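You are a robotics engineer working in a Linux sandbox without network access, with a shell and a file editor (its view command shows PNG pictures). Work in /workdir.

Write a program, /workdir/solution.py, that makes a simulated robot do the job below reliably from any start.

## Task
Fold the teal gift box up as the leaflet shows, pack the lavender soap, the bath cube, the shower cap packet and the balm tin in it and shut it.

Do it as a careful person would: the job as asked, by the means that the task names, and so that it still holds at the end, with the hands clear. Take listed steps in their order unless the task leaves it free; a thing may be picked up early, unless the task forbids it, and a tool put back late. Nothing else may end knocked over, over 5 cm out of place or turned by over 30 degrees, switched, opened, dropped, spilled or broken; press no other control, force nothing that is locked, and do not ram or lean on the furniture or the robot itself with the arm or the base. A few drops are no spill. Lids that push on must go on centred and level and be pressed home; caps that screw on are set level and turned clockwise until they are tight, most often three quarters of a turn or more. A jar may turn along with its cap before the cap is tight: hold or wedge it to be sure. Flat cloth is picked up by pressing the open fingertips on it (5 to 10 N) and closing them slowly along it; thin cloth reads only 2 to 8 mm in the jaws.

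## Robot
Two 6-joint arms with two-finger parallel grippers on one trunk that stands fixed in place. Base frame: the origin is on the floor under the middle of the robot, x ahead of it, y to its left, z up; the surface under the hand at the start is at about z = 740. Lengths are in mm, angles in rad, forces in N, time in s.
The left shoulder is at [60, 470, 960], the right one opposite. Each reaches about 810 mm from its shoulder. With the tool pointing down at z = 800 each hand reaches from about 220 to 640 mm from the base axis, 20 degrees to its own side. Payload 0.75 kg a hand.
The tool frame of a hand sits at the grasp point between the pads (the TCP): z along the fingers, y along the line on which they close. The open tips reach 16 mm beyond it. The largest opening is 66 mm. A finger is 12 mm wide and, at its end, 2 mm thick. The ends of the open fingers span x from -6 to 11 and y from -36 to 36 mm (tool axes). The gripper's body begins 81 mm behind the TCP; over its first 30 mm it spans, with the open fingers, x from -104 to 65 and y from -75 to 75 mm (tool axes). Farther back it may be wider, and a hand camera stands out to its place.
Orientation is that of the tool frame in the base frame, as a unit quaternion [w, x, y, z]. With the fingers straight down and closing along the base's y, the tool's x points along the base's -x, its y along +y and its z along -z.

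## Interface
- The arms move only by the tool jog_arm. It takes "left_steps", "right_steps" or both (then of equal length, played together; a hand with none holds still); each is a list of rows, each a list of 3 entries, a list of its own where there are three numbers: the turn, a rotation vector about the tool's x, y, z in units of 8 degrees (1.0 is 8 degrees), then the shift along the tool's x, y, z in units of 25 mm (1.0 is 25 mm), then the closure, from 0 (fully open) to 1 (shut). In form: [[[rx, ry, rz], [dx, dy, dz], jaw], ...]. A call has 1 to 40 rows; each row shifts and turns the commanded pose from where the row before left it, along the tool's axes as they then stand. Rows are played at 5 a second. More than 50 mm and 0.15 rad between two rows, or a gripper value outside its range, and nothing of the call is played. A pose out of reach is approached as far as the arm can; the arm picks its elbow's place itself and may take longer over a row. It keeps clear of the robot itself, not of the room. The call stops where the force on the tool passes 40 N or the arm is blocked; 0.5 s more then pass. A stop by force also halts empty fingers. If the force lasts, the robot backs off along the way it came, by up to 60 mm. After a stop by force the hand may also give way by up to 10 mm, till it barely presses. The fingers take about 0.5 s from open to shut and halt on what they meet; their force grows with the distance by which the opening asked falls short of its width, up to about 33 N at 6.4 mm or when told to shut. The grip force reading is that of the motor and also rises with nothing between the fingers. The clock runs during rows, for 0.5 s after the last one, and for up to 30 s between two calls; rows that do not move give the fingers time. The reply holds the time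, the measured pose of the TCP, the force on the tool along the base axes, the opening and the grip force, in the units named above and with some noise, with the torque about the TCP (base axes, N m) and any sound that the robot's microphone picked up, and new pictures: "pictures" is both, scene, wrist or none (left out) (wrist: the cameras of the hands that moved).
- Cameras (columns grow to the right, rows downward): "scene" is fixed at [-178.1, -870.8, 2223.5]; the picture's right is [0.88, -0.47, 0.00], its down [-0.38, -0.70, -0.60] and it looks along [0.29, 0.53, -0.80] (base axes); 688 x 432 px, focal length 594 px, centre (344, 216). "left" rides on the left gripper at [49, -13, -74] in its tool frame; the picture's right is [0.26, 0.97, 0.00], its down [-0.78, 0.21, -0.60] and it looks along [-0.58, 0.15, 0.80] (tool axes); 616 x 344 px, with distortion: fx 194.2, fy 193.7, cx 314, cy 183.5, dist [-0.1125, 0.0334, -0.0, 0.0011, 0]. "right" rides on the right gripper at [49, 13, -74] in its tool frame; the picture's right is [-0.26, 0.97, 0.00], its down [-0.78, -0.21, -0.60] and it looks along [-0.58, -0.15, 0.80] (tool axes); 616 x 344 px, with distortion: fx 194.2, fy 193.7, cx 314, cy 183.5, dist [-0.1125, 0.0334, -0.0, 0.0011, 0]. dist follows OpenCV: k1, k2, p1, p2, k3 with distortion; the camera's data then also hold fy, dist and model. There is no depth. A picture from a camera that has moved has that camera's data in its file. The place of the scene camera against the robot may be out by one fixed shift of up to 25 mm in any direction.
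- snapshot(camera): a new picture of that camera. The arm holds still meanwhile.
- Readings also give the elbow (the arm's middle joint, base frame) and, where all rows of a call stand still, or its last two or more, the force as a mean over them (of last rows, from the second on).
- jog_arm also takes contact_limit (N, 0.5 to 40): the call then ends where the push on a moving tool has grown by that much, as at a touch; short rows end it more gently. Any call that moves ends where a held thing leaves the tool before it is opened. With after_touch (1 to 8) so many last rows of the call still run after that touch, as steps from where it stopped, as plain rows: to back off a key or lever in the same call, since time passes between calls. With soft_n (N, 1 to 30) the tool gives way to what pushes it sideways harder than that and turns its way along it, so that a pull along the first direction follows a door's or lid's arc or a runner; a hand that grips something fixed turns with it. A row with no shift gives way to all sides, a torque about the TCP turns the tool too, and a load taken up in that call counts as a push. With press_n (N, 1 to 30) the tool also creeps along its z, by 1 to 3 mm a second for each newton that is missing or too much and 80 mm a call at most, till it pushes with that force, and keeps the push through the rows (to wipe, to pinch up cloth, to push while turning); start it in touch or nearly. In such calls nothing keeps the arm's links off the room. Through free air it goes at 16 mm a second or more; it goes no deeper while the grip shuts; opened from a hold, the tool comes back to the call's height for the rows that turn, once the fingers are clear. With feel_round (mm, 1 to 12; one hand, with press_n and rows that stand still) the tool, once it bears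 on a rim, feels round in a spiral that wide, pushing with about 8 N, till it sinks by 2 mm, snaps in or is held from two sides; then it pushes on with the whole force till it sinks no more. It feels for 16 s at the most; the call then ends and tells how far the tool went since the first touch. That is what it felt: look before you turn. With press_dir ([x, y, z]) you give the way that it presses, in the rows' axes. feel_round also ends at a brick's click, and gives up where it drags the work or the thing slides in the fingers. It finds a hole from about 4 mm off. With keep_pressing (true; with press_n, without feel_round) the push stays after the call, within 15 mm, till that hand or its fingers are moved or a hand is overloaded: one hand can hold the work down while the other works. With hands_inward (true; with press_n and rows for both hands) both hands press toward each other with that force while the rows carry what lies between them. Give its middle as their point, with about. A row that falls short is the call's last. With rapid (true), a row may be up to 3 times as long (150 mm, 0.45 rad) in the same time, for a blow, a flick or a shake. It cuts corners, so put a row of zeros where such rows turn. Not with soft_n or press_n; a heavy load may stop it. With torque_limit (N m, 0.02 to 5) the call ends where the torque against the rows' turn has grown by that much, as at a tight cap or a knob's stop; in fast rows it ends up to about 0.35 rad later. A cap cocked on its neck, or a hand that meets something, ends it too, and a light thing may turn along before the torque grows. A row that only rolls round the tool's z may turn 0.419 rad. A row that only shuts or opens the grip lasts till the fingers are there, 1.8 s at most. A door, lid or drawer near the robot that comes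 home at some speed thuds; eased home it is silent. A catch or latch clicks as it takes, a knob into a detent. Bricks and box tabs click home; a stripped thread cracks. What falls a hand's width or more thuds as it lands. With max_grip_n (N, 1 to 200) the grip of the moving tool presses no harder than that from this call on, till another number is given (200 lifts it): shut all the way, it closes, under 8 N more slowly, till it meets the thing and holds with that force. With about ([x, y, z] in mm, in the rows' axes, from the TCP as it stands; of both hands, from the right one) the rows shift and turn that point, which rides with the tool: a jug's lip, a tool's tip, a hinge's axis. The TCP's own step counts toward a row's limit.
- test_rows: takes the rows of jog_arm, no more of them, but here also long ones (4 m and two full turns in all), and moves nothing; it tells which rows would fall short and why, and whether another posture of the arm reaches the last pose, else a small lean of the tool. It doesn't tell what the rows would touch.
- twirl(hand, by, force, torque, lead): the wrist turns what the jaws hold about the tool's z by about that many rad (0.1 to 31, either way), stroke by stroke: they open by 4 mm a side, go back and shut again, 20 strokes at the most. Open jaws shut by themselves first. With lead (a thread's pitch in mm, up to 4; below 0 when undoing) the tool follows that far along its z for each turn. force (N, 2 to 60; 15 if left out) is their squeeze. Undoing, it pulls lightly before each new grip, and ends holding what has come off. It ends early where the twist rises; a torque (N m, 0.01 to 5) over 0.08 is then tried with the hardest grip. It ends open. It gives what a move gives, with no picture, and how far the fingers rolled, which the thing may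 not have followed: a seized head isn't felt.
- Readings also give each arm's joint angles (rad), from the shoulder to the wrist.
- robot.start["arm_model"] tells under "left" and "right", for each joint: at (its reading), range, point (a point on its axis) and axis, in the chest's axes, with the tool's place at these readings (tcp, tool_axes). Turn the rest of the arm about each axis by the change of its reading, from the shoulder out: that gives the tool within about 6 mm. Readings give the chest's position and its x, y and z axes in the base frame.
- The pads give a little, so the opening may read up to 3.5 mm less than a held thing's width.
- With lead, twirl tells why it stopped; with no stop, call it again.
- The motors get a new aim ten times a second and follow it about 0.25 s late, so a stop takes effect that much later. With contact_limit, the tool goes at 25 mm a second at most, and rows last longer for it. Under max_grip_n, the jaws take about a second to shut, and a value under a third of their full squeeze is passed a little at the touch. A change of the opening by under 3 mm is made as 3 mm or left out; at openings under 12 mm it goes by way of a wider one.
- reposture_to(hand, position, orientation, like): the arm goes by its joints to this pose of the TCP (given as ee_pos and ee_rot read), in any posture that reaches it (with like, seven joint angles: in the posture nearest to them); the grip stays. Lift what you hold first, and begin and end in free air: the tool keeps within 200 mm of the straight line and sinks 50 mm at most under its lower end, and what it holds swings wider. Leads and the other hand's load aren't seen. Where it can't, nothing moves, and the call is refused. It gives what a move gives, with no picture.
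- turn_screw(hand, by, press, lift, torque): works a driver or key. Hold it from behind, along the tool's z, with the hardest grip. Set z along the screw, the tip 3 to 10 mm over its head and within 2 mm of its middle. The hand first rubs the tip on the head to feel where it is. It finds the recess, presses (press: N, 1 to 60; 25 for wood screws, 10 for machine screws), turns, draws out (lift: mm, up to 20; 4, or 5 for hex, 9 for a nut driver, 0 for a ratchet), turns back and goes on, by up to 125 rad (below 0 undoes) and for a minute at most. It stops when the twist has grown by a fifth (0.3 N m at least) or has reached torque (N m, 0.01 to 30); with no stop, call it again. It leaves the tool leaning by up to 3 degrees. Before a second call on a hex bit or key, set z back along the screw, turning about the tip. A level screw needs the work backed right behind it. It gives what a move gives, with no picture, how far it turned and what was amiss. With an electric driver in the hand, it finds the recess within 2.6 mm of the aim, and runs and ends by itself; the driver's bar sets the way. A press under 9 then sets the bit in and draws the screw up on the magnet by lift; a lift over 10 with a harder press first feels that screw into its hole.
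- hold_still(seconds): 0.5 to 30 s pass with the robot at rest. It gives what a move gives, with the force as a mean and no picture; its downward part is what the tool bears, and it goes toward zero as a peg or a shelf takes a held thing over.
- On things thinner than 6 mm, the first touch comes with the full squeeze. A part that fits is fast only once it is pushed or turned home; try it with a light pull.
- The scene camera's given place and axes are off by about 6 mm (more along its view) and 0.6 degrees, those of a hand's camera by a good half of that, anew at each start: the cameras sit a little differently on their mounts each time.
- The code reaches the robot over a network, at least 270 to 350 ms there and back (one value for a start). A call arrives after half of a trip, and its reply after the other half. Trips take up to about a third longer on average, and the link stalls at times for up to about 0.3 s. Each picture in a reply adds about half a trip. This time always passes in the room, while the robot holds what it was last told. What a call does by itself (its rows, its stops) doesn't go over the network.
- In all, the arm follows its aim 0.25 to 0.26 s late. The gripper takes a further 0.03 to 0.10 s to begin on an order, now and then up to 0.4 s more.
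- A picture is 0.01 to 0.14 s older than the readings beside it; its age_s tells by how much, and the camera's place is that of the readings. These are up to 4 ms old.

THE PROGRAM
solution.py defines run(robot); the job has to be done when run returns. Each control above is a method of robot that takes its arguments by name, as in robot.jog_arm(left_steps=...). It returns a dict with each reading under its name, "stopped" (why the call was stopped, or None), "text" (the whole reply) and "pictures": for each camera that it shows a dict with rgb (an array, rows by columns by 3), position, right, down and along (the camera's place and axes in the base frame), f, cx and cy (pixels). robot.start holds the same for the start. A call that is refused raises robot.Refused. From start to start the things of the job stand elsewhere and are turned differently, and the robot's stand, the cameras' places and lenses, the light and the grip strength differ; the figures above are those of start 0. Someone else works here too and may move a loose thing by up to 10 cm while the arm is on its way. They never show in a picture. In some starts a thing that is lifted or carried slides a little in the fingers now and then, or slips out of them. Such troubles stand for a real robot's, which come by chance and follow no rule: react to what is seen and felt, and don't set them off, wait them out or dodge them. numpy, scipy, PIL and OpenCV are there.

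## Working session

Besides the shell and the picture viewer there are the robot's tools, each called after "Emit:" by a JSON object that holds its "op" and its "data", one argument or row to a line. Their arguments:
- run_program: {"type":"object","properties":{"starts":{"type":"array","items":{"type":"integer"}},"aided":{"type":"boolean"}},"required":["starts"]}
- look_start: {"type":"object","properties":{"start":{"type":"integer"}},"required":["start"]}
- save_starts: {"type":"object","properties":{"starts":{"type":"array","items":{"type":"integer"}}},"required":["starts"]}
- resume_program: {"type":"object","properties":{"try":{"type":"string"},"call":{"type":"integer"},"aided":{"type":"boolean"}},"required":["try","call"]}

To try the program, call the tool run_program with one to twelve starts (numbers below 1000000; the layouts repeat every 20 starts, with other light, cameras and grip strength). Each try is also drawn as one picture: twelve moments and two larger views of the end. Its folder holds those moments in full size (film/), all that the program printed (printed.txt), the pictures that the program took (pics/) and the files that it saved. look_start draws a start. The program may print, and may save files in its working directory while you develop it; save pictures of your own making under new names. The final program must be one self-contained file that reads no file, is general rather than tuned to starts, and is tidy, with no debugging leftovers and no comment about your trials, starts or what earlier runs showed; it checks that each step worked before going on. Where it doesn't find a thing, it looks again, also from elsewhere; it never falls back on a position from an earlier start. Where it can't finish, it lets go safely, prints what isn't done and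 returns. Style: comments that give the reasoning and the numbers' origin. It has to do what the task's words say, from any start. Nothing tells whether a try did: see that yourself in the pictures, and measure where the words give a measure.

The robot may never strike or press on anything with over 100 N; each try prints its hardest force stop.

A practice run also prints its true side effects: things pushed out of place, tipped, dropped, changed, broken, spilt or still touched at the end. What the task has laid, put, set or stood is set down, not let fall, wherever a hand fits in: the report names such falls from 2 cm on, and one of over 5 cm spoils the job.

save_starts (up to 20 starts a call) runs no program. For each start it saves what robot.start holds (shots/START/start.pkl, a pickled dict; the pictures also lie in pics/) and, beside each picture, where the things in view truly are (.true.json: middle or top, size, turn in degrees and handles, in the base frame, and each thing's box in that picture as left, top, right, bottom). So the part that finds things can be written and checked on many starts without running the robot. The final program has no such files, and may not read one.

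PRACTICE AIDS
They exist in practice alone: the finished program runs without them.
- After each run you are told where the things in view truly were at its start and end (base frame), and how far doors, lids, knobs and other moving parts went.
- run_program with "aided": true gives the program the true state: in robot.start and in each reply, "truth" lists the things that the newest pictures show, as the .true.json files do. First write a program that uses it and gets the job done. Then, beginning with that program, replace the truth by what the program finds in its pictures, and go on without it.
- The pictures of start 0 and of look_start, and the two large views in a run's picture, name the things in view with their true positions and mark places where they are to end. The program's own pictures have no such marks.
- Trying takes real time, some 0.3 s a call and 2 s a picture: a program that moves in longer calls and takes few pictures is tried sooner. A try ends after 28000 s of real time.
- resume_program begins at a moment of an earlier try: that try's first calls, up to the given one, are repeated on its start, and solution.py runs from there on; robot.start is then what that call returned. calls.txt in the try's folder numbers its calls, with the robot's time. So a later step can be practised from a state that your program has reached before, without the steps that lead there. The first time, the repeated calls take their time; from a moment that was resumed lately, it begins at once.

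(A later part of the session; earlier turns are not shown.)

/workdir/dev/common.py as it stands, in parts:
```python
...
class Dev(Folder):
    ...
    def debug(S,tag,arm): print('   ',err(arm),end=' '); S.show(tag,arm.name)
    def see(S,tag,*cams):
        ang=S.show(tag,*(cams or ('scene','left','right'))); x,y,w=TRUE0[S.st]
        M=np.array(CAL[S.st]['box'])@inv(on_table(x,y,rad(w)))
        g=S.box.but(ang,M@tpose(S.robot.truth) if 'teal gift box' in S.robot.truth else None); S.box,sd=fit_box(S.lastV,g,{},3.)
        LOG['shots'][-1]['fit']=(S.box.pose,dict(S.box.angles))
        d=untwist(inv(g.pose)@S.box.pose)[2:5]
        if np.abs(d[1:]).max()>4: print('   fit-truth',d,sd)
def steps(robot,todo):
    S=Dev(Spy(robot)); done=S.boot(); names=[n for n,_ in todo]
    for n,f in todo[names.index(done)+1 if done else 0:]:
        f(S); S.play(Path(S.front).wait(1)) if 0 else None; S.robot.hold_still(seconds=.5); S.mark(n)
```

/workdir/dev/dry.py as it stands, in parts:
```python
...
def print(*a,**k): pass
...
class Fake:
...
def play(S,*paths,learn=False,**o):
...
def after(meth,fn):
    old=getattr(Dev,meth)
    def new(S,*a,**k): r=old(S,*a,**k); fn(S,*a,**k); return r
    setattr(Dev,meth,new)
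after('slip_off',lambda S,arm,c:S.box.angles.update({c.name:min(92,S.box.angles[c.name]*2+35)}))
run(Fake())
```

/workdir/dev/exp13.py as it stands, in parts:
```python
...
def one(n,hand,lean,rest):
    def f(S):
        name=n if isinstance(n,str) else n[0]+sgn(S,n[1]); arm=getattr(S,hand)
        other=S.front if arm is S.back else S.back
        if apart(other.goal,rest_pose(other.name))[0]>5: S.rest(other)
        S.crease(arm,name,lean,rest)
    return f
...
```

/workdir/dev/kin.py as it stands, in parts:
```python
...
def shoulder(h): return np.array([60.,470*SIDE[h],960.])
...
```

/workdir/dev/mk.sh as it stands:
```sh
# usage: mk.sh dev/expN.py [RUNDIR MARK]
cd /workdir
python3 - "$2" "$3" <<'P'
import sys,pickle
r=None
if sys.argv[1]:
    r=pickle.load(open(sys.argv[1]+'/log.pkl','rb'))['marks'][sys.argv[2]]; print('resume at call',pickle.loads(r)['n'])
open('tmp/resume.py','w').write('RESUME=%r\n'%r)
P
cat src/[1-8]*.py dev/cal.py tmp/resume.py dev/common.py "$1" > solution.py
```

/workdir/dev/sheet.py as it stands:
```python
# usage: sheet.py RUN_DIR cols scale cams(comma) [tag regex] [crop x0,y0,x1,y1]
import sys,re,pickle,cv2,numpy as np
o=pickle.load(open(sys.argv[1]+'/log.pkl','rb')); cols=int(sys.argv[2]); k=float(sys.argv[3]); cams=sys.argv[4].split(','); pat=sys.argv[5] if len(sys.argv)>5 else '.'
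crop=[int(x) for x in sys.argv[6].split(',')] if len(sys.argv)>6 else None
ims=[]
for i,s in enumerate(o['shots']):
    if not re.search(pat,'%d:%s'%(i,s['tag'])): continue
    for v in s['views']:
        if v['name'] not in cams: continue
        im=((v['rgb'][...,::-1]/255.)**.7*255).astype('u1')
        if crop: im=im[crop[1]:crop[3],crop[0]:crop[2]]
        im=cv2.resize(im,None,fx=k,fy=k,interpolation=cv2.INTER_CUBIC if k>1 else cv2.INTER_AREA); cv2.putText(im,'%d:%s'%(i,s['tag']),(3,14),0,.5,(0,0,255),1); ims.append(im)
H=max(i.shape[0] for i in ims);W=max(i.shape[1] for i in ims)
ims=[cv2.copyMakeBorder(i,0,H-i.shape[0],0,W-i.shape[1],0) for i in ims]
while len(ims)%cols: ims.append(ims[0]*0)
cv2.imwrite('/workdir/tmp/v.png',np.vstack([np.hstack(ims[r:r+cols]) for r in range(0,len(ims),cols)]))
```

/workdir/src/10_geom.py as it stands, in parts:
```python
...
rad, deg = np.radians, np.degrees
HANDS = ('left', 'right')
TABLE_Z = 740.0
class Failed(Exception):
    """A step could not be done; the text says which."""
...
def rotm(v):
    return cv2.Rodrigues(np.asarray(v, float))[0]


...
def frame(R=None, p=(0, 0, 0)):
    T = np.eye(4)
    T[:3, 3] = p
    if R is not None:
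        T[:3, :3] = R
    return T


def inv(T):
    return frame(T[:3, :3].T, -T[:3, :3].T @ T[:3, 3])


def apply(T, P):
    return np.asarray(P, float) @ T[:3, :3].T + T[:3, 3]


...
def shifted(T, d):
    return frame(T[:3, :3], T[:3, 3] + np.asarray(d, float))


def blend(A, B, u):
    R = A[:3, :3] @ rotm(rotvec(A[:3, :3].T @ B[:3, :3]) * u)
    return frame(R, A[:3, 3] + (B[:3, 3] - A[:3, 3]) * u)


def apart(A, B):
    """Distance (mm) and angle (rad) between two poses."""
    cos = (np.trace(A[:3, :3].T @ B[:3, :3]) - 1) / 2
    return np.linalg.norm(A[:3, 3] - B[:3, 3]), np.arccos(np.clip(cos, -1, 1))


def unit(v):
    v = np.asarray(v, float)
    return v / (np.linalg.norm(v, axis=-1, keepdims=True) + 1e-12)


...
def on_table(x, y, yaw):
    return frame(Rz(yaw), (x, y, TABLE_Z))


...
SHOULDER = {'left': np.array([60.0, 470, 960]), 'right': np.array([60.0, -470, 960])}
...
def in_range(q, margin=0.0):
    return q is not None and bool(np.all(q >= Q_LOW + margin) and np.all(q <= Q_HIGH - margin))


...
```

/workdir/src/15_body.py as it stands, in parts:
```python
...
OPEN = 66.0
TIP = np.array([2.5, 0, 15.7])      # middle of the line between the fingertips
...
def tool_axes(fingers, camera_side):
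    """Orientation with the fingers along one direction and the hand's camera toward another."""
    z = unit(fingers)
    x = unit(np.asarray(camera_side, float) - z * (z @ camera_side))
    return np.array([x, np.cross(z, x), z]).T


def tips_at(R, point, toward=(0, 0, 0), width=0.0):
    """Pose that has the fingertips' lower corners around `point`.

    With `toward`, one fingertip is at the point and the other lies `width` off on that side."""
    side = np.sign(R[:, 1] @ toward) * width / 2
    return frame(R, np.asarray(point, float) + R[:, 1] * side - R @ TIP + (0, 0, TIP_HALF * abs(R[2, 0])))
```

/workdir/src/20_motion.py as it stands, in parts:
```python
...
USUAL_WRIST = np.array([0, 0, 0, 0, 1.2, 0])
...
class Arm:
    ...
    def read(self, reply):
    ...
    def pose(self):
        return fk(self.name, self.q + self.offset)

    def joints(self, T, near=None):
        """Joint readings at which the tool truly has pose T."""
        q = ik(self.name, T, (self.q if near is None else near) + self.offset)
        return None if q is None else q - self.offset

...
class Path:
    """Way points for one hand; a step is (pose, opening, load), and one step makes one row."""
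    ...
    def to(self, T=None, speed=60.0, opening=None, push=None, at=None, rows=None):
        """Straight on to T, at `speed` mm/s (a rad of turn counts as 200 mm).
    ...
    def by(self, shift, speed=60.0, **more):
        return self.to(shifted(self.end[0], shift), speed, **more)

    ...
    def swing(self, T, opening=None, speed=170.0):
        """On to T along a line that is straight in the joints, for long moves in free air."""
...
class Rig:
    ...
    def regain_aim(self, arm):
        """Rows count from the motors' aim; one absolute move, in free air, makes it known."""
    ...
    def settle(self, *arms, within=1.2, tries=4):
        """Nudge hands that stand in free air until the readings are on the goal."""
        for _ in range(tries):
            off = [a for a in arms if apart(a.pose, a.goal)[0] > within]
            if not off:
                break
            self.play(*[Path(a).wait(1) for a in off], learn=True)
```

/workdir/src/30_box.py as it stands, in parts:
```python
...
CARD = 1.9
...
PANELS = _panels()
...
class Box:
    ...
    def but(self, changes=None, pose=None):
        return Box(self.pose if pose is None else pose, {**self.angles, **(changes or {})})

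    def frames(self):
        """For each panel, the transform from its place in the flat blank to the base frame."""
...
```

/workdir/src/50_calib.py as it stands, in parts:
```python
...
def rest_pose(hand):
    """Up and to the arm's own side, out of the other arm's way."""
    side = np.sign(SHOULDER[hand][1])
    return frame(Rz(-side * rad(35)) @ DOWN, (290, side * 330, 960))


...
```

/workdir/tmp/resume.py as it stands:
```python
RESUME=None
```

View /workdir/start0/pics/000_scene.png

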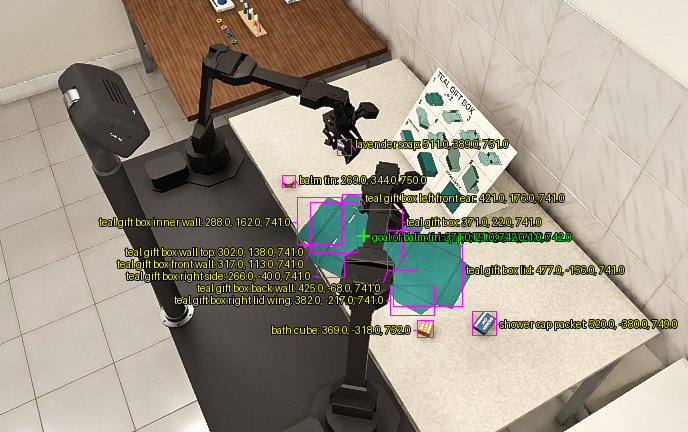

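```bash
cd /workdir
cat > src/70_fold.py <<'E'


# --------------------------------------------------------------------------
# Folding
# --------------------------------------------------------------------------
UP = np.array([0, 0, 1.0])
TRAVEL_Z = TABLE_Z + 95     # fingertips pass over standing walls at this height
PRESS = 20.0                # N on the tip that holds the card; it must not slide under a pinch of half that
LEVEL = -deg(CARD / OPEN)   # roll of a hand with one tip on the card and one on the table
WIDTHS = {'side': 52, 'wing': 44.5, 'flap': 44.4, 'top': 56}        # from the crease to the free edge


def peak_for(rest):
    """How far a crease has to be folded to spring back to `rest` degrees (measured on this card)."""
    return (rest + 5) / 0.58


class Crease:
    """A crease that lies on the table, and the poses of a hand that works across it at `place` along it."""

    def __init__(self, box, name, arm, place, lean, camera_out):
        _, point, axis, _ = PANELS[name]
        self.arm, self.width = arm, WIDTHS[name.rstrip('+-')]
        along = np.abs(axis)
        R = box.pose[:3, :3]
        self.hinge = apply(box.pose, point * (1 - along) + along * place)
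        self.axis, self.out = R @ axis, R @ np.cross(UP, axis)
        toward = self.axis * np.sign(self.axis @ (SHOULDER[arm.name] - self.hinge))
        self.axes = tool_axes(-UP * np.cos(rad(lean)) - toward * np.sin(rad(lean)), -toward if camera_out else toward)

    def radial(self, angle):
        return self.out * np.cos(rad(angle)) + UP * np.sin(rad(angle))

    def foot(self, inset):
        """The place on the card, `inset` behind the crease, where the inner fingertip stands."""
        return self.hinge - self.out * inset + UP * CARD / 2

    def pinch(self, inset, roll, width):
        """The hand rolled the way the panel folds; its 2 mm thick tip then stands on its outer corner."""
        return tips_at(rotm(self.axis * rad(roll)) @ self.axes, self.foot(inset) + UP * 1.8 * np.sin(rad(roll)),
                       self.out, width)

    def pushing(self, angle, gap=0.0):
        """The open hand upright, its outer finger 13 mm over the panel's edge and `gap` off it."""
        tip = self.hinge + self.radial(angle) * self.width - self.radial(max(angle, 90)) * 13
        tip += self.radial(max(angle, 90) - 90) * (CARD / 2 + gap)
        tip[2] = max(tip[2], TABLE_Z + 3)
        return tips_at(self.axes, tip, -self.out, OPEN)

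    def across(self, T):
        return T[:3, 1] * np.sign(T[:3, 1] @ self.out)

    def roll_of(self, T):
        return deg(np.arcsin(self.across(T)[2]))


class Folder(Station):
    def take_sides(self):
        lid_left = self.box.pose[1, 1] > 0
        self.front, self.back = (self.arms[h] for h in (HANDS[::-1] if lid_left else HANDS))
        self.near = -1 if lid_left else 1       # sign of the box's x on the robot's side

    def station(self, x, y):
        """The box square to the robot, `y` toward the hand that works its front."""
        return on_table(x, y * self.front.side, np.pi if self.near > 0 else 0)

    def named(self, part, near):
        return part + ('+' if (self.near > 0) == near else '-')

    # -- getting about ------------------------------------------------------
    def drawn_back(self, T):
        """The pose at travel height from which the hand comes down to T: back along its lean, away from the other hand."""
        along = self.box.pose[:3, 1]
        slant = np.clip(T[:3, 2] @ along / T[2, 2], -0.7, 0.7)
        return shifted(T, (UP + along * slant) * max(0, TRAVEL_Z - apply(T, TIP)[2]))

    def rise(self, path):
        if path.end[2].any():
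            path.to(push=0, rows=2).by(UP * 6, rows=2)
        return path.to(self.drawn_back(path.end[0]), speed=100)

    def go_over(self, arm, T, opening, short=0.0):
        """Up, across and down to `short` mm above T."""
        if not arm.aim_known:
            self.play(self.rise(Path(arm)))
            self.regain_aim(arm)
        T = shifted(T, UP * short)
        self.play(self.rise(Path(arm)).swing(self.drawn_back(T), opening).to(T, speed=90), learn=True)

    def park(self, *arms):
        arms = [arm for arm in arms if apart(arm.goal, rest_pose(arm.name))[0] > 5]
        if arms:
            self.let_go(*arms)
            self.rest(*arms)

    def hold(self, arm, x, y, lean, press=14.0, opening=OPEN):
        """Both fingertips on the card at (x, y) of the box; the hand leans to its own side."""
        own = self.box.pose[:3, 1] * (1 if arm is self.back else -1)
        R = tool_axes(-UP * np.cos(rad(lean)) - own * np.sin(rad(lean)), own)
        T = tips_at(R, apply(self.box.pose, (x, y, CARD)))
        self.go_over(arm, T, opening, short=6)
        self.play(Path(arm).to(T, rows=2).to(push=-UP * press, rows=3))

    def let_go(self, *arms):
        self.play(*[self.rise(Path(arm)) for arm in arms])

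    # -- moving the blank ---------------------------------------------------
    def drag(self, goal):
        self.hold(self.front, 0, -40, 25, press=7)
        self.hold(self.back, 0, 170, 25, press=7)
        paths = []
        start = self.box.pose
        n = int(max(apart(start, goal)[0], 200 * apart(start, goal)[1]) / 8) + 2
        for arm in (self.front, self.back):
            path, grip = Path(arm), inv(start) @ arm.goal
            for u in np.arange(1, n + 1) / n:
                T = blend(start, goal, u) @ grip
                way = unit(T[:3, 3] - path.end[0][:3, 3])
                path.to(T, push=7 * (0.4 * way - UP), rows=1)
            paths.append(path.to(push=-7 * UP, rows=1))
        self.play(*paths)
        self.let_go(self.front, self.back)
        self.box = self.box.but(pose=goal)

    def bring(self, x, y):
        goal = self.station(x, y)
        for _ in range(4):
            distance, angle = apart(self.box.pose, goal)
            if distance < 12 and angle < rad(4):
                return
            self.park(self.front, self.back)
            self.drag(goal)
            self.see('dragged')
        raise Failed('the blank would not slide')

    # -- creases that lie on the table ---------------------------------------
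    def pinch_move(self, path, force):
        """A panel that flips over feels to the robot like a thing lost from the grip; that is no reason to stop."""
        try:
            self.play(path, max_grip_n=force)
        except Stopped:
            if 'left the tool' not in (self.reply['stopped'] or ''):
                raise

    def lift_from_flat(self, arm, c, bias):
        """Pinch between the panel's edge and a tip pressed on the card behind the crease, and roll the hand.

        The 2 mm edge is only met if both tips stand firm, so the roll is set by its reading first."""
        inset, roll = OPEN - 5 - c.width, LEVEL - 0.5
        self.go_over(arm, c.pinch(inset, roll, OPEN), OPEN, short=6)
        self.settle(arm)
        self.play(Path(arm).to(c.pinch(inset, roll, OPEN), rows=2).to(push=-PRESS * UP, rows=3))
        for _ in range(2):
            miss = LEVEL + bias - c.roll_of(arm.pose)
            if abs(miss) > 0.3:
                roll = np.clip(roll + 1.3 * miss, LEVEL - 3, LEVEL + 3)
                self.play(Path(arm).to(c.pinch(inset, roll, OPEN), rows=1))
        span = inset + c.width
        self.pinch_move(Path(arm).to(c.pinch(inset, roll, span), opening=span - 8, rows=3), 7)
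        print('   catch cmd %.1f roll %.1f w %.1f' % (roll, c.roll_of(arm.pose), arm.width))
        if arm.width > span - 6:
            span = arm.width
            self.pinch_move(Path(arm).to(c.pinch(inset, 9, span), opening=span - 10, push=-PRESS * UP, at=c.foot(inset), speed=50)
                            .to(c.pinch(inset, 36, span - 4), opening=span - 16, speed=100), 7)
        # Open with the inner tip in its place, and lift the fingers off before the hand rolls back.
        T = shifted(arm.goal, c.across(arm.goal) * (OPEN - arm.width) / 2)
        path = Path(arm).to(T, opening=OPEN, rows=int((OPEN - arm.width) / 15) + 2).to(push=0, rows=2)
        path.by(UP * 5, rows=1).by(UP * 22 - c.out * 8, speed=100)
        self.play(path.to(shifted(c.pinch(25, 0, OPEN), UP * (TRAVEL_Z - TABLE_Z)), speed=150), max_grip_n=200)

    def sweep(self, arm, c, angle, peak):
        """Carry a panel whose edge is off the table on to `peak`, with one finger that follows the edge's arc."""
        self.go_over(arm, c.pushing(angle, 9), OPEN)
        path = Path(arm)
        for a in np.linspace(angle, peak, int((peak - angle) / 9) + 2):
            # The crease resists with about 2 N at the edge, and the soft arm has to be told so.
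            force = 1 + a / 90
            path.to(c.pushing(a), push=c.radial(max(a, 90) + 90) * force, speed=45)
        if peak > 170:
            path.to(push=-UP * 8, rows=2)
        self.play(path)
        self.debug('peak', arm)
        path = Path(arm)
        for a in np.linspace(peak, min(peak, 100), 5):
            path.to(c.pushing(a, 1), push=0, speed=80)
        self.play(self.rise(path.to(c.pushing(min(peak, 90), 20), speed=80)))

    def standing(self, name):
        return self.box.angles[name] + (self.box.angles['inner'] if name == 'top' else 0)

    def crease(self, arm, name, rest, *where):
        """Fold a flat panel so far over that it springs back to `rest` degrees, while the other hand holds its parent."""
        extra = 0
        for attempt in range(9):
            angle = self.standing(name)
            if angle > rest - 3:
                return
            c = Crease(self.box, name, arm, *where)
            if angle < 12 or rest < 30:
                self.lift_from_flat(arm, c, (0.2, 0.6, -0.2)[attempt % 3] + angle / 3)
            else:
                self.sweep(arm, c, angle, min(peak_for(rest) + extra, 178))
                extra += 5
            self.see('after')
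        raise Failed('the %s would not fold' % name)

    # -- ears -----------------------------------------------------------------
    def ear_pose(self, name, side, ear, flip):
        """The hand over the ear's top edge, leaning so that its wrist is on the crease's axis and need not travel."""
        s, end = (1 if name[-1] == '+' else -1), (1 if name[4] == 'b' else -1)
        F = self.box.but({'side' + name[-1]: side, name: ear}).frames()[name]
        R = tool_axes((-s, end * 0.14, 0), (0, flip, 0))
        return F @ frame(R, np.array([s * 128, end * (77 + 32), CARD / 2]) - R @ TIP)

    def twist_ear(self, arm, name, peak):
        side, ear = self.box.angles['side' + name[-1]], self.box.angles[name]
        angles = np.linspace(ear, peak, int(abs(peak - ear) / 10) + 2)

        def room(flip):
            q = USUAL_WRIST
            for a in angles:
                q = arm.joints(self.ear_pose(name, 86, a, flip), q)
                if not in_range(q, 0.05):
                    return -np.inf
            return -abs(q[5] + arm.joints(self.ear_pose(name, 86, ear, flip), USUAL_WRIST)[5])

        flip = max((1, -1), key=room)
        T = self.ear_pose(name, 86, ear, flip)
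        self.go_over(arm, T, 34)
        self.play(Path(arm).to(opening=0, rows=3), max_grip_n=200)
        print('   grip', arm.width)
        path = Path(arm)
        for a in angles:
            path.to(self.ear_pose(name, 86, a, flip), speed=180)
        self.play(path)
        self.debug('twisted', arm)
        path = Path(arm)
        rest = 0.58 * peak - 5
        for a in np.linspace(peak, rest, 6):
            path.to(self.ear_pose(name, 86, a, flip), speed=220)
        self.play(self.rise(path.to(opening=34, rows=3)))

    def fold_ear(self, arm, name, rest):
        extra = 0
        for _ in range(4):
            if self.box.angles[name] > rest - 4:
                return
            self.twist_ear(arm, name, min(peak_for(rest) + extra, 172))
            extra += 6
            self.see('ear')
        raise Failed('the %s would not fold' % name)

    # -- the leaflet's steps ----------------------------------------------------
    def fold_sides(self):
        self.bring(400, 45)
        self.park(self.front)
        self.hold(self.back, 0, 60, 40)
        self.crease(self.front, self.named('side', False), 78, -55, 8, True)
        self.crease(self.front, self.named('side', True), 78, -55, 0, True)

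    def fold_front_ears(self):
        self.park(self.front)
        self.hold(self.back, 0, 115, 40)
        for near in (False, True):
            self.fold_ear(self.front, self.named('ear_f', near), 84)

    def fold_back_ears(self):
        self.bring(385, -15)
        self.park(self.back)
        self.hold(self.front, 0, -115, 40)
        for near in (False, True):
            self.fold_ear(self.back, self.named('ear_b', near), 93)
E
cat > dev/exp15.py <<'E'
def run(robot):
    steps(robot,[('drag',lambda S:S.bring(400,45)),('sides',Dev.fold_sides),('fears',Dev.fold_front_ears),('bears',Dev.fold_back_ears)])
E
python3 - <<'E'
import re
s=open('/workdir/dev/dry.py').read()
s=s[:s.index("after('slip_off'")]+'''after('lift_from_flat',lambda S,arm,c,b:setattr(S,'_lift',1))
_st=Dev.standing
def standing(S,name):
    if getattr(S,'_lift',0): S._lift=0; S.box.angles[name]=28
    if getattr(S,'_sw',0): S.box.angles[name]=S._sw; S._sw=0
    return _st(S,name)
Dev.standing=standing
after('sweep',lambda S,arm,c,a,peak:setattr(S,'_sw',.58*peak-5))
after('twist_ear',lambda S,arm,name,peak:S.box.angles.update({name:.58*peak-5}))
exec(open('/workdir/dev/dry_hooks.py').read())
run(Fake())
'''
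open('/workdir/dev/dry.py','w').write(s)
E
echo "" > dev/dry_hooks.py; sh dev/mk.sh dev/exp15.py && python3 dev/dry.py 19; python3 dev/dry.py 7
```

```text
drag plat 141  | table 54  | leaf 99  | reach 129  | joint 451  | q4 535  | card 53  | hands 77 
drag plat 65  | table 54  | leaf 96  | reach 115  | joint 421  | q4 262  | card 53  | hands 77 Traceback (most recent call last):
  File "/workdir/dev/dry.py", line 49, in <module>
    run(Fake())
    ~~~^^^^^^^^
  File "solution.py", line 1114, in run
    steps(robot,[('drag',lambda S:S.bring(400,45)),('sides',Dev.fold_sides),('fears',Dev.fold_front_ears),('bears',Dev.fold_back_ears)])
    ~~~~~^^^^^^^^^^^^^^^^^^^^^^^^^^^^^^^^^^^^^^^^^^^^^^^^^^^^^^^^^^^^^^^^^^^^^^^^^^^^^^^^^^^^^^^^^^^^^^^^^^^^^^^^^^^^^^^^^^^^^^^^^^^^^^^
  File "solution.py", line 1112, in steps
    f(S); S.play(Path(S.front).wait(1)) if 0 else None; S.robot.hold_still(seconds=.5); S.mark(n)
    ~^^^
  File "solution.py", line 1039, in fold_sides
    self.crease(self.front, self.named('side', False), 78, -55, 8, True)
    ~~~~~~~~~~~^^^^^^^^^^^^^^^^^^^^^^^^^^^^^^^^^^^^^^^^^^^^^^^^^^^^^^^^^
  File "solution.py", line 981, in crease
    self.lift_from_flat(arm, c, (0.2, 0.6, -0.2)[attempt % 3] + angle / 3)
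    ~~~~~~~~~~~~~~~~~~~^^^^^^^^^^^^^^^^^^^^^^^^^^^^^^^^^^^^^^^^^^^^^^^^^^^
  File "/workdir/dev/dry.py", line 37, in new
    def new(S,*a,**k): r=old(S,*a,**k); fn(S,*a,**k); return r
                         ~~~^^^^^^^^^^
  File "solution.py", line 944, in lift_from_flat
    self.pinch_move(Path(arm).to(c.pinch(inset, 9, span), opening=span - 10, push=-PRESS * UP, at=c.foot(inset), speed=50)
    ~~~~~~~~~~~~~~~^^^^^^^^^^^^^^^^^^^^^^^^^^^^^^^^^^^^^^^^^^^^^^^^^^^^^^^^^^^^^^^^^^^^^^^^^^^^^^^^^^^^^^^^^^^^^^^^^^^^^^^
                    .to(c.pinch(inset, 36, span - 4), opening=span - 16, speed=100), 7)
                    ^^^^^^^^^^^^^^^^^^^^^^^^^^^^^^^^^^^^^^^^^^^^^^^^^^^^^^^^^^^^^^^^^^^
  File "solution.py", line 921, in pinch_move
    self.play(path, max_grip_n=force)
    ~~~~~~~~~^^^^^^^^^^^^^^^^^^^^^^^^
  File "/workdir/dev/dry.py", line 14, in play
    rows=max(len(p.steps) for p in paths); plans=[S.aims(p,rows) for p in paths]; who=sys._getframe(1).f_code.co_name+':%d'%sys._getframe(1).f_lineno
                                                  ~~~~~~^^^^^^^^
  File "solution.py", line 356, in aims
    raise Failed('the %s hand cannot reach %s' % (arm.name, T[:3, 3].round()))
Failed: the left hand cannot reach [500. 105. 772.]
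Traceback (most recent call last):
  File "/workdir/dev/dry.py", line 49, in <module>
    run(Fake())
    ~~~^^^^^^^^
  File "solution.py", line 1114, in run
    steps(robot,[('drag',lambda S:S.bring(400,45)),('sides',Dev.fold_sides),('fears',Dev.fold_front_ears),('bears',Dev.fold_back_ears)])
    ~~~~~^^^^^^^^^^^^^^^^^^^^^^^^^^^^^^^^^^^^^^^^^^^^^^^^^^^^^^^^^^^^^^^^^^^^^^^^^^^^^^^^^^^^^^^^^^^^^^^^^^^^^^^^^^^^^^^^^^^^^^^^^^^^^^^
  File "solution.py", line 1112, in steps
    f(S); S.play(Path(S.front).wait(1)) if 0 else None; S.robot.hold_still(seconds=.5); S.mark(n)
    ~^^^
  File "solution.py", line 1039, in fold_sides
    self.crease(self.front, self.named('side', False), 78, -55, 8, True)
    ~~~~~~~~~~~^^^^^^^^^^^^^^^^^^^^^^^^^^^^^^^^^^^^^^^^^^^^^^^^^^^^^^^^^
  File "solution.py", line 981, in crease
    self.lift_from_flat(arm, c, (0.2, 0.6, -0.2)[attempt % 3] + angle / 3)
    ~~~~~~~~~~~~~~~~~~~^^^^^^^^^^^^^^^^^^^^^^^^^^^^^^^^^^^^^^^^^^^^^^^^^^^
  File "/workdir/dev/dry.py", line 37, in new
    def new(S,*a,**k): r=old(S,*a,**k); fn(S,*a,**k); return r
                         ~~~^^^^^^^^^^
  File "solution.py", line 944, in lift_from_flat
    self.pinch_move(Path(arm).to(c.pinch(inset, 9, span), opening=span - 10, push=-PRESS * UP, at=c.foot(inset), speed=50)
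    ~~~~~~~~~~~~~~~^^^^^^^^^^^^^^^^^^^^^^^^^^^^^^^^^^^^^^^^^^^^^^^^^^^^^^^^^^^^^^^^^^^^^^^^^^^^^^^^^^^^^^^^^^^^^^^^^^^^^^^
  File "solution.py", line 921, in pinch_move
    self.play(path, max_grip_n=force)
    ~~~~~~~~~^^^^^^^^^^^^^^^^^^^^^^^^
  File "/workdir/dev/dry.py", line 14, in play
    rows=max(len(p.steps) for p in paths); plans=[S.aims(p,rows) for p in paths]; who=sys._getframe(1).f_code.co_name+':%d'%sys._getframe(1).f_lineno
                                                  ~~~~~~^^^^^^^^
  File "solution.py", line 356, in aims
    raise Failed('the %s hand cannot reach %s' % (arm.name, T[:3, 3].round()))
Failed: the right hand cannot reach [ 500. -105.  772.]
```

```bash
cd /workdir && python3 - <<'E'
s=open('src/70_fold.py').read()
s=s.replace("def __init__(self, box, name, arm, place, lean, camera_out):","def __init__(self, box, name, arm, place, lean):")
s=s.replace("-toward if camera_out else toward)","toward)")
a=s.index("    def crease(self, arm, name"); b=s.index("    # -- ears ---")
s=s[:a]+'''    def start_crease(self, arm, name, place, lean, least=12):
        for attempt in range(8):
            angle = self.standing(name)
            if angle > least:
                return
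            self.lift_from_flat(arm, Crease(self.box, name, arm, place, lean), (0.2, 0.6, -0.2)[attempt % 3] + angle / 3)
            self.see('pinched')
        raise Failed('the %s would not come off the table' % name)

    def crease(self, arm, name, rest, place, lean, held_at):
        """Fold a flat panel so far over that it springs back to `rest` degrees, while the other hand holds its parent."""
        holder = self.front if arm is self.back else self.back
        self.park(holder)
        self.start_crease(arm, name, place, lean)
        self.hold(holder, *held_at, 40)
        for extra in (0, 5, 10, 15):
            self.sweep(arm, Crease(self.box, name, arm, place, lean), self.standing(name), min(peak_for(rest) + extra, 178))
            self.see('swept')
            if self.standing(name) > rest - 3:
                return
        raise Failed('the %s would not fold' % name)

'''+s[b:]
s=s.replace('''        self.park(self.front)
        self.hold(self.back, 0, 60, 40)
        self.crease(self.front, self.named('side', False), 78, -55, 8, True)
        self.crease(self.front, self.named('side', True), 78, -55, 0, True)
''','''        self.crease(self.front, self.named('side', False), 78, -55, 8, (45 * self.near, 62))
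        self.crease(self.front, self.named('side', True), 78, -55, 0, (-40 * self.near, 62))
''')
open('src/70_fold.py','w').write(s)
E
sh dev/mk.sh dev/exp15.py && python3 dev/dry.py 19 2>&1 | cut -c1-250 | grep -v '\^'; python3 dev/dry.py 7 2>&1 | cut -c1-250 | grep -v '\^'
```

```text
drag plat 141  | table 54  | leaf 99  | reach 129  | joint 451  | q4 535  | card 53  | hands 77 
sides plat 22 lift_from_flat:933 | table 28  | leaf 32  | reach 26  | joint 94 lift_from_flat:933 | q4 429  | card 18 hold:883 ear_b- | hands 22 sweep:962
fears plat 46  | table 28  | leaf 31  | reach 22 go_over:869 | joint 232  | q4 520  | card 18 go_over:869 ear_b- | hands 44 
bears plat 34  | table 28  | leaf 46  | reach 15 go_over:869 | joint 188  | q4 494  | card 1 drag:902 ear_f+ | hands 45 
drag plat 65  | table 54  | leaf 96  | reach 115  | joint 421  | q4 262  | card 53  | hands 77 
sides plat 22 lift_from_flat:933 | table 28  | leaf 32  | reach 26  | joint 92 lift_from_flat:933 | q4 393  | card 18 hold:883 ear_b+ | hands 22 sweep:962
fears plat 46  | table 28  | leaf 31  | reach 22 go_over:869 | joint 230  | q4 485  | card 18 go_over:869 ear_b+ | hands 44 
bears plat 34  | table 28  | leaf 46  | reach 15 go_over:869 | joint 188  | q4 459  | card 1 drag:902 ear_f- | hands 45 
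```

```bash
cd /workdir && sed -i "s/self.hold(self.front, 0, -40, 25, press=7)/self.hold(self.front, 0, -40 if self.box.angles['ear_f+'] < 20 else -120, 25, press=7)/" src/70_fold.py && sh dev/mk.sh dev/exp15.py && python3 dev/dry.py 19 2>&1 | cut -c1-250 | tail -1
```

```text
bears plat 34  | table 28  | leaf 46  | reach 15 go_over:869 | joint 188  | q4 494  | card 32  | hands 45 
```

Emit:
{"op": "run_program", "data": {
  "starts": [19],
  "aided": true
}}

```text
start 19: the program ran to its end; ended at 360 s after 148 calls; force stops 0; side effects: guest box front is still touched; picture: runs/024_start19/film.png
truly, at the start (base frame, mm): teal gift box middle [440.0, 63.0, 741.0], turned -177.0 degrees; lavender soap middle [318.0, 325.0, 751.0], turned -116.0 degrees; teal gift box inside top [440.0, 62.0, 742.0], turned -177.0 degrees; bath cube middle [569.0, -326.0, 752.0], turned -103.0 degrees; shower cap packet middle [528.0, -432.0, 749.0], turned -101.0 degrees; balm tin middle [582.0, 297.0, 750.0], turned -24.0 degrees; teal gift box right lid wing middle [340.0, -155.0, 741.0], turned to 0.0 degrees (shut 90.0, open 0.0); teal gift box wall top middle [432.0, 197.0, 741.0], turned to -0.0 degrees (shut 90.0, open 0.0); teal gift box right front ear middle [312.0, 162.0, 741.0], turned to -0.0 degrees (shut 90.0, open 0.0); teal gift box front wall middle [434.0, 168.0, 741.0], turned to -0.0 degrees (shut 90.0, open 0.0); teal gift box inner wall middle [430.0, 224.0, 741.0], turned to -0.0 degrees (shut 90.0, open 0.0); teal gift box lid middle [452.0, -145.0, 741.0], turned to 0.0 degrees (shut 90.0, open 0.0); teal gift box lid flap middle [458.0, -242.0, 741.0], turned to 0.0 degrees (shut 90.0, open 0.0); teal gift box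 right back ear middle [325.0, -49.0, 741.0], turned to 0.0 degrees (shut 90.0, open 0.0); teal gift box right side middle [318.0, 56.0, 741.0], turned to 0.0 degrees (shut 90.0, open 0.0); teal gift box back wall middle [446.0, -43.0, 741.0], turned to -0.0 degrees (shut 90.0, open 0.0)
truly, at the end (base frame, mm): teal gift box middle [385.0, -3.0, 741.0], turned -179.0 degrees; lavender soap middle [318.0, 325.0, 751.0], turned -116.0 degrees; teal gift box inside top [385.0, -5.0, 742.0], turned -179.0 degrees; bath cube middle [569.0, -326.0, 752.0], turned -103.0 degrees; shower cap packet middle [528.0, -432.0, 749.0], turned -101.0 degrees; balm tin middle [582.0, 297.0, 750.0], turned -24.0 degrees; teal gift box wall top middle [382.0, 131.0, 741.0], turned to 1.6 degrees (shut 90.0, open 0.0); teal gift box front wall middle [383.0, 102.0, 741.0], turned to -0.1 degrees (shut 90.0, open 0.0); teal gift box inner wall middle [381.0, 159.0, 742.0], turned to -0.0 degrees (shut 90.0, open 0.0); teal gift box right back ear middle [313.0, -82.0, 772.0], turned to 91.2 degrees (shut 90.0, open 0.0); teal gift box left front ear middle [454.0, 80.0, 771.0], turned to 80.8 degrees (shut 90.0, open 0.0); teal gift box right front ear middle [310.0, 77.0, 772.0], turned to 80.7 degrees (shut 90.0, open 0.0); teal gift box right side middle [284.0, -6.0, 767.0], turned to 77.4 degrees (shut 90.0, open 0.0); teal gift box back wall middle [388.0, -109.0, 741.0], turned to -0.1 degrees (shut 90.0, open 0.0); teal gift box left side middle [485.0, -1.0, 767.0], turned to 82.0 degrees (shut 90.0, open 0.0); teal gift box left back ear middle [459.0, -79.0, 770.0], turned to 89.9 degrees (shut 90.0, open 0.0)
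truly, parts that move: teal gift box right lid wing turns from 90 (shut) to 0 (open) degrees: 0 at the start, 0 to 0.3 on the way, 0.3 at the end; teal gift box wall top turns from 90 (shut) to 0 (open) degrees: -0 at the start, -0 to 3.8 on the way, 1.6 at the end; teal gift box right front ear turns from 90 (shut) to 0 (open) degrees: -0 at the start, -10.4 to 148.2 on the way, 80.7 at the end; teal gift box front wall turns from 90 (shut) to 0 (open) degrees: -0 at the start, -4.5 to 0.7 on the way, -0.1 at the end; teal gift box inner wall turns from 90 (shut) to 0 (open) degrees: -0 at the start, -0 to -0 on the way, -0 at the end; teal gift box lid turns from 90 (shut) to 0 (open) degrees: 0 at the start, -0.2 to 0.4 on the way, -0.1 at the end; teal gift box lid flap turns from 90 (shut) to 0 (open) degrees: 0 at the start, 0 to 0.4 on the way, 0.4 at the end; teal gift box right back ear turns from 90 (shut) to 0 (open) degrees: 0 at the start, -10.4 to 155.7 on the way, 91.2 at the end
[14] dragged t=28 403 51 741 -179.0  
== mark drag call 15
   catch cmd -2.7 roll -1.7 w 59.3
[30] pinched t=62 405 54 741 -179.0  side-:5
   catch cmd 0.6 roll 0.7 w 59.3
[41] pinched t=83 408 54 741 -177.0  side-:18
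    l err [-3.3 -3.4  2.4] F [ 6. -3.  2.] w 66 [46] peak t=100 405 53 741 -175.0  ear_b-:-3 ear_f-:-3 side-:139
[50] swept t=104 405 53 741 -175.0  side-:75
    l err [-3.3 -3.5  3.9] F [2. 0. 1.] w 66 [53] peak t=112 404 53 741 -175.0  ear_b-:-14 ear_f-:-14 side-:144
[57] swept t=116 404 53 741 -175.0  side-:81
   catch cmd -1.3 roll -1.4 w 59.3
[69] pinched t=144 410 58 741 -176.0  side+:13
    l err [5.2 4.5 1. ] F [-2. -1.  2.] w 66 [74] peak t=162 414 51 741 -178.0  ear_b+:-10 ear_f+:-10 side+:143
[78] swept t=166 414 51 741 -178.0  side+:77
== mark sides call 79
   grip 1.0
    l err [-2.2 -0.7  0.9] F [ 8. -6.  2.] w 1 [87] twisted t=200 414 49 741 -178.0  ear_f-:148 side-:84
[91] ear t=205 413 49 741 -178.0  ear_f-:81
   grip 1.0
    l err [ 2.9  0.7 -0.9] F [ 4. -5.  2.] w 1 [95] twisted t=223 415 48 741 -179.0  ear_f+:148 side+:85
[99] ear t=229 415 48 741 -179.0  ear_f+:81
== mark fears call 100
[111] dragged t=261 390 -6 741 -178.0  
   grip 1.0
    r err [-5.7  4.9  4.1] F [-17. -14.   0.] w 3 [119] twisted t=291 387 -3 741 -179.0  ear_b-:158 side-:80
[123] ear t=297 387 -2 741 -179.0  ear_b-:88
   grip 1.0
    r err [-5.5  1.2 -0.2] F [-16. -15.  -1.] w 5 [127] twisted t=309 387 -1 741 -179.0  ear_b-:155 side-:78
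[131] ear t=316 387 -1 741 -179.0  ear_b-:90
   grip 1.0
    r err [4.  2.3 1.3] F [ 8. 14. -0.] w 4 [135] twisted t=333 387 -1 741 -179.0  ear_b+:156 side+:80
[139] ear t=339 387 -1 741 -179.0  ear_b+:87
   grip 1.0
    r err [ 5.6  0.4 -1.2] F [ 7.  9. -3.] w 6 [143] twisted t=351 387 -3 743 -178.0 1 ear_b+:155 front:-4 top:4
[147] ear t=357 385 -3 741 -179.0  ear_b+:91
== mark bears call 148
```

View /workdir/runs/024_start19/film.png

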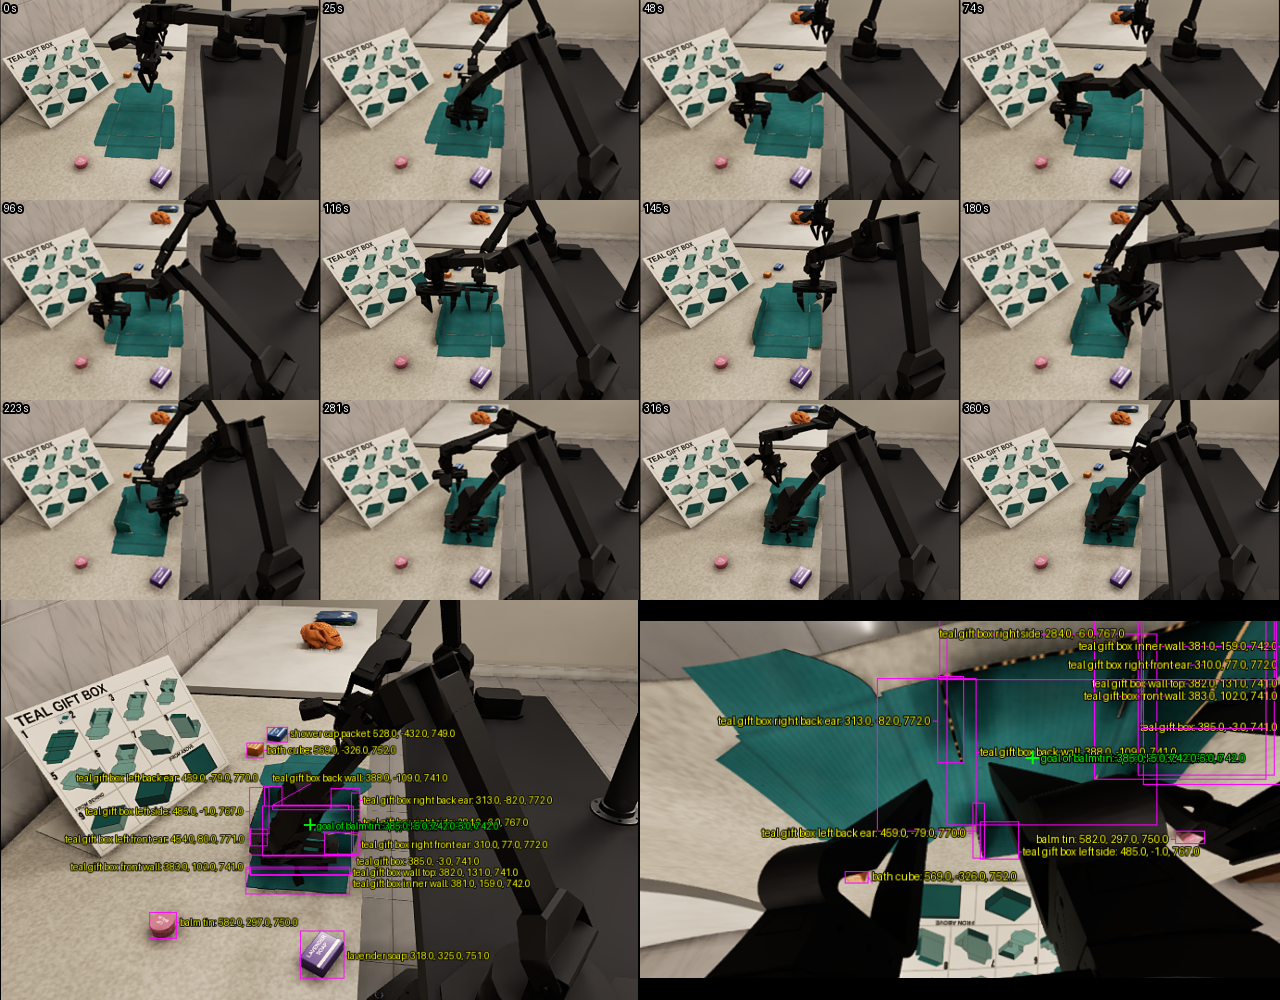

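```bash
cd /workdir && python3 dev/sheet.py runs/024_start19 3 0.8 left,right,scene '^(19|20|21|22):' && python3 -c "
import pickle
o=pickle.load(open('runs/024_start19/log.pkl','rb'))
print([(i,s['tag']) for i,s in enumerate(o['shots'])])"
```

```text
[(0, 'dragged'), (1, 'pinched'), (2, 'pinched'), (3, 'peak'), (4, 'swept'), (5, 'peak'), (6, 'swept'), (7, 'pinched'), (8, 'peak'), (9, 'swept'), (10, 'twisted'), (11, 'ear'), (12, 'twisted'), (13, 'ear'), (14, 'dragged'), (15, 'twisted'), (16, 'ear'), (17, 'twisted'), (18, 'ear'), (19, 'twisted'), (20, 'ear'), (21, 'twisted'), (22, 'ear')]
```

```bash
cd /workdir && python3 - <<'E'
s=open('src/70_fold.py').read()
s=s.replace("np.array([s * 128, end * (77 + 32), CARD / 2])","np.array([s * 131, end * (77 + 35), CARD / 2])").replace("(-s, end * 0.14, 0)","(-s, end * 0.15, 0)")
a=s.index("    # -- the leaflet's steps")
s=s[:a]+'''    # -- the double front wall ----------------------------------------------------
    def at_front(self, y, z, slope, width, x=0.0):
        """The hand from the front, `slope` degrees down, with its lower fingertip at (y, z) of the box."""
        R = tool_axes((0, np.cos(rad(slope)), -np.sin(rad(slope))), (self.near, 0, 0))
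        return self.box.pose @ tips_at(R, (x, y, z), (0, 1, 1), width)

    def raise_front(self, arm):
        """Slip a finger under the inner wall's raised edge and carry both walls up and over."""
        edge = apply(inv(self.box.pose) @ self.box.frames()['inner'], (0, -187.5, 0))
        radius, angle = np.hypot(edge[1] + 79.5, edge[2]), deg(np.arctan2(edge[2], -79.5 - edge[1]))
        self.go_over(arm, self.at_front(edge[1] - 10, max(edge[2] - 22, 3), 40, OPEN), OPEN)
        path = Path(arm).to(self.at_front(edge[1] + 13, max(edge[2] - 18, 3), 40, OPEN), speed=40)
        arc = []
        for a in np.arange(angle + 3, 120, 6):
            r = np.interp(a, (angle, 40, 90, 120), (radius - 16, 84, 80, 70))
            arc.append(self.at_front(-79.5 - r * np.cos(rad(a)), r * np.sin(rad(a)), 40, OPEN))
            path.to(arc[-1], push=self.box.pose[:3, :3] @ (0, np.sin(rad(a)), np.cos(rad(a))) * 1.5, speed=50)
        self.play(path)
        self.debug('front up', arm)
        path = Path(arm)
        for T in arc[::-2][:5]:
            path.to(T, push=0, speed=70)
        self.play(path.to(self.at_front(-165, 70, 40, OPEN), speed=80))

    def nutcracker(self, fold, depth=32.0):
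        """Both tips `depth` from the wall's top, on the outsides of the two walls, with the inner one folded by `fold`."""
        half = (180 - fold) / 2
        width = 2 * depth * np.sin(rad(half)) + 2 + 5 * (fold / 180) ** 2
        return self.at_front(-80.5, 53 - depth, 90 - half, width), width

    def roll_front(self, arm):
        """Push the front wall upright with the lower finger and roll the inner wall over with the upper one."""
        T, width = self.nutcracker(70)
        forward = self.box.pose[:3, 1]
        self.go_over(arm, shifted(T, -forward * 85), width)
        self.play(Path(arm).to(T, push=forward * 2, speed=45))
        self.debug('pushed', arm)
        for last in (120, 160, 180):
            path = Path(arm)
            for fold in np.arange(last - (40 if last < 180 else 10), last + 1, 10 if last < 180 else 5):
                T, width = self.nutcracker(fold)
                path.to(T, opening=width - 2, push=forward * 2 * (180 - fold) / 110, rows=2)
            self.pinch_move(path, 15)
            self.debug('rolled %d' % last, arm)
        self.pinch_move(Path(arm).to(opening=0, rows=3).to(push=-UP * 8, rows=4).to(push=0, rows=2), 15)
        self.debug('pressed', arm)
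        self.play(self.rise(Path(arm).to(opening=30, rows=3)), max_grip_n=200)

'''+s[a:]+'''
    def fold_front(self):
        self.park(self.back)
        self.start_crease(self.front, 'top', 0, 0)
        self.hold(self.back, 0, 55, 40, opening=16)
        self.raise_front(self.front)
        self.see('raised')

    def fold_front2(self):
        self.roll_front(self.front)
        self.see('rolled')
'''
open('src/70_fold.py','w').write(s)
E
cat > dev/exp15.py <<'E'
def run(robot):
    steps(robot,[('drag',lambda S:S.bring(400,45)),('sides',Dev.fold_sides),('fears',Dev.fold_front_ears),('bears',Dev.fold_back_ears),('front',Dev.fold_front),('roll',Dev.fold_front2)])
E
cat > dev/dry_hooks.py <<'E'
after('raise_front',lambda S,arm:S.box.angles.update(front=47,top=15,inner=20))
after('roll_front',lambda S,arm:S.box.angles.update(front=90,top=90,inner=90))
E
cat > dev/d.sh <<'E'
cd /workdir; python3 dev/dry.py ${1:-19} 2>&1 | cut -c1-250 | grep -v '\^' | tail -${2:-12}
E
sh dev/mk.sh dev/exp15.py && sh dev/d.sh 19; sh dev/mk.sh dev/exp15.py runs/024_start19 bears
```

```text
drag plat 141  | table 54  | leaf 99  | reach 129  | joint 451  | q4 535  | card 53  | hands 77 
sides plat 22 lift_from_flat:933 | table 28  | leaf 32  | reach 26  | joint 94 lift_from_flat:933 | q4 429  | card 18 hold:883 ear_b- | hands 22 sweep:962
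fears plat 47  | table 28  | leaf 33  | reach 23 go_over:869 | joint 236  | q4 520  | card 18 go_over:869 ear_b- | hands 42 
bears plat 36  | table 28  | leaf 48  | reach 15 go_over:869 | joint 191  | q4 494  | card 32  | hands 43 
front plat 94  | table 28  | leaf 121  | reach 38  | joint 123 pinch_move:921 | q4 496  | card 15 pinch_move:921 ear_f+ | hands 49 
roll plat 139  | table 34  | leaf 123  | reach 75  | joint 409  | q4 582  | card -1 pinch_move:921 inner | hands 34 
resume at call 148
```

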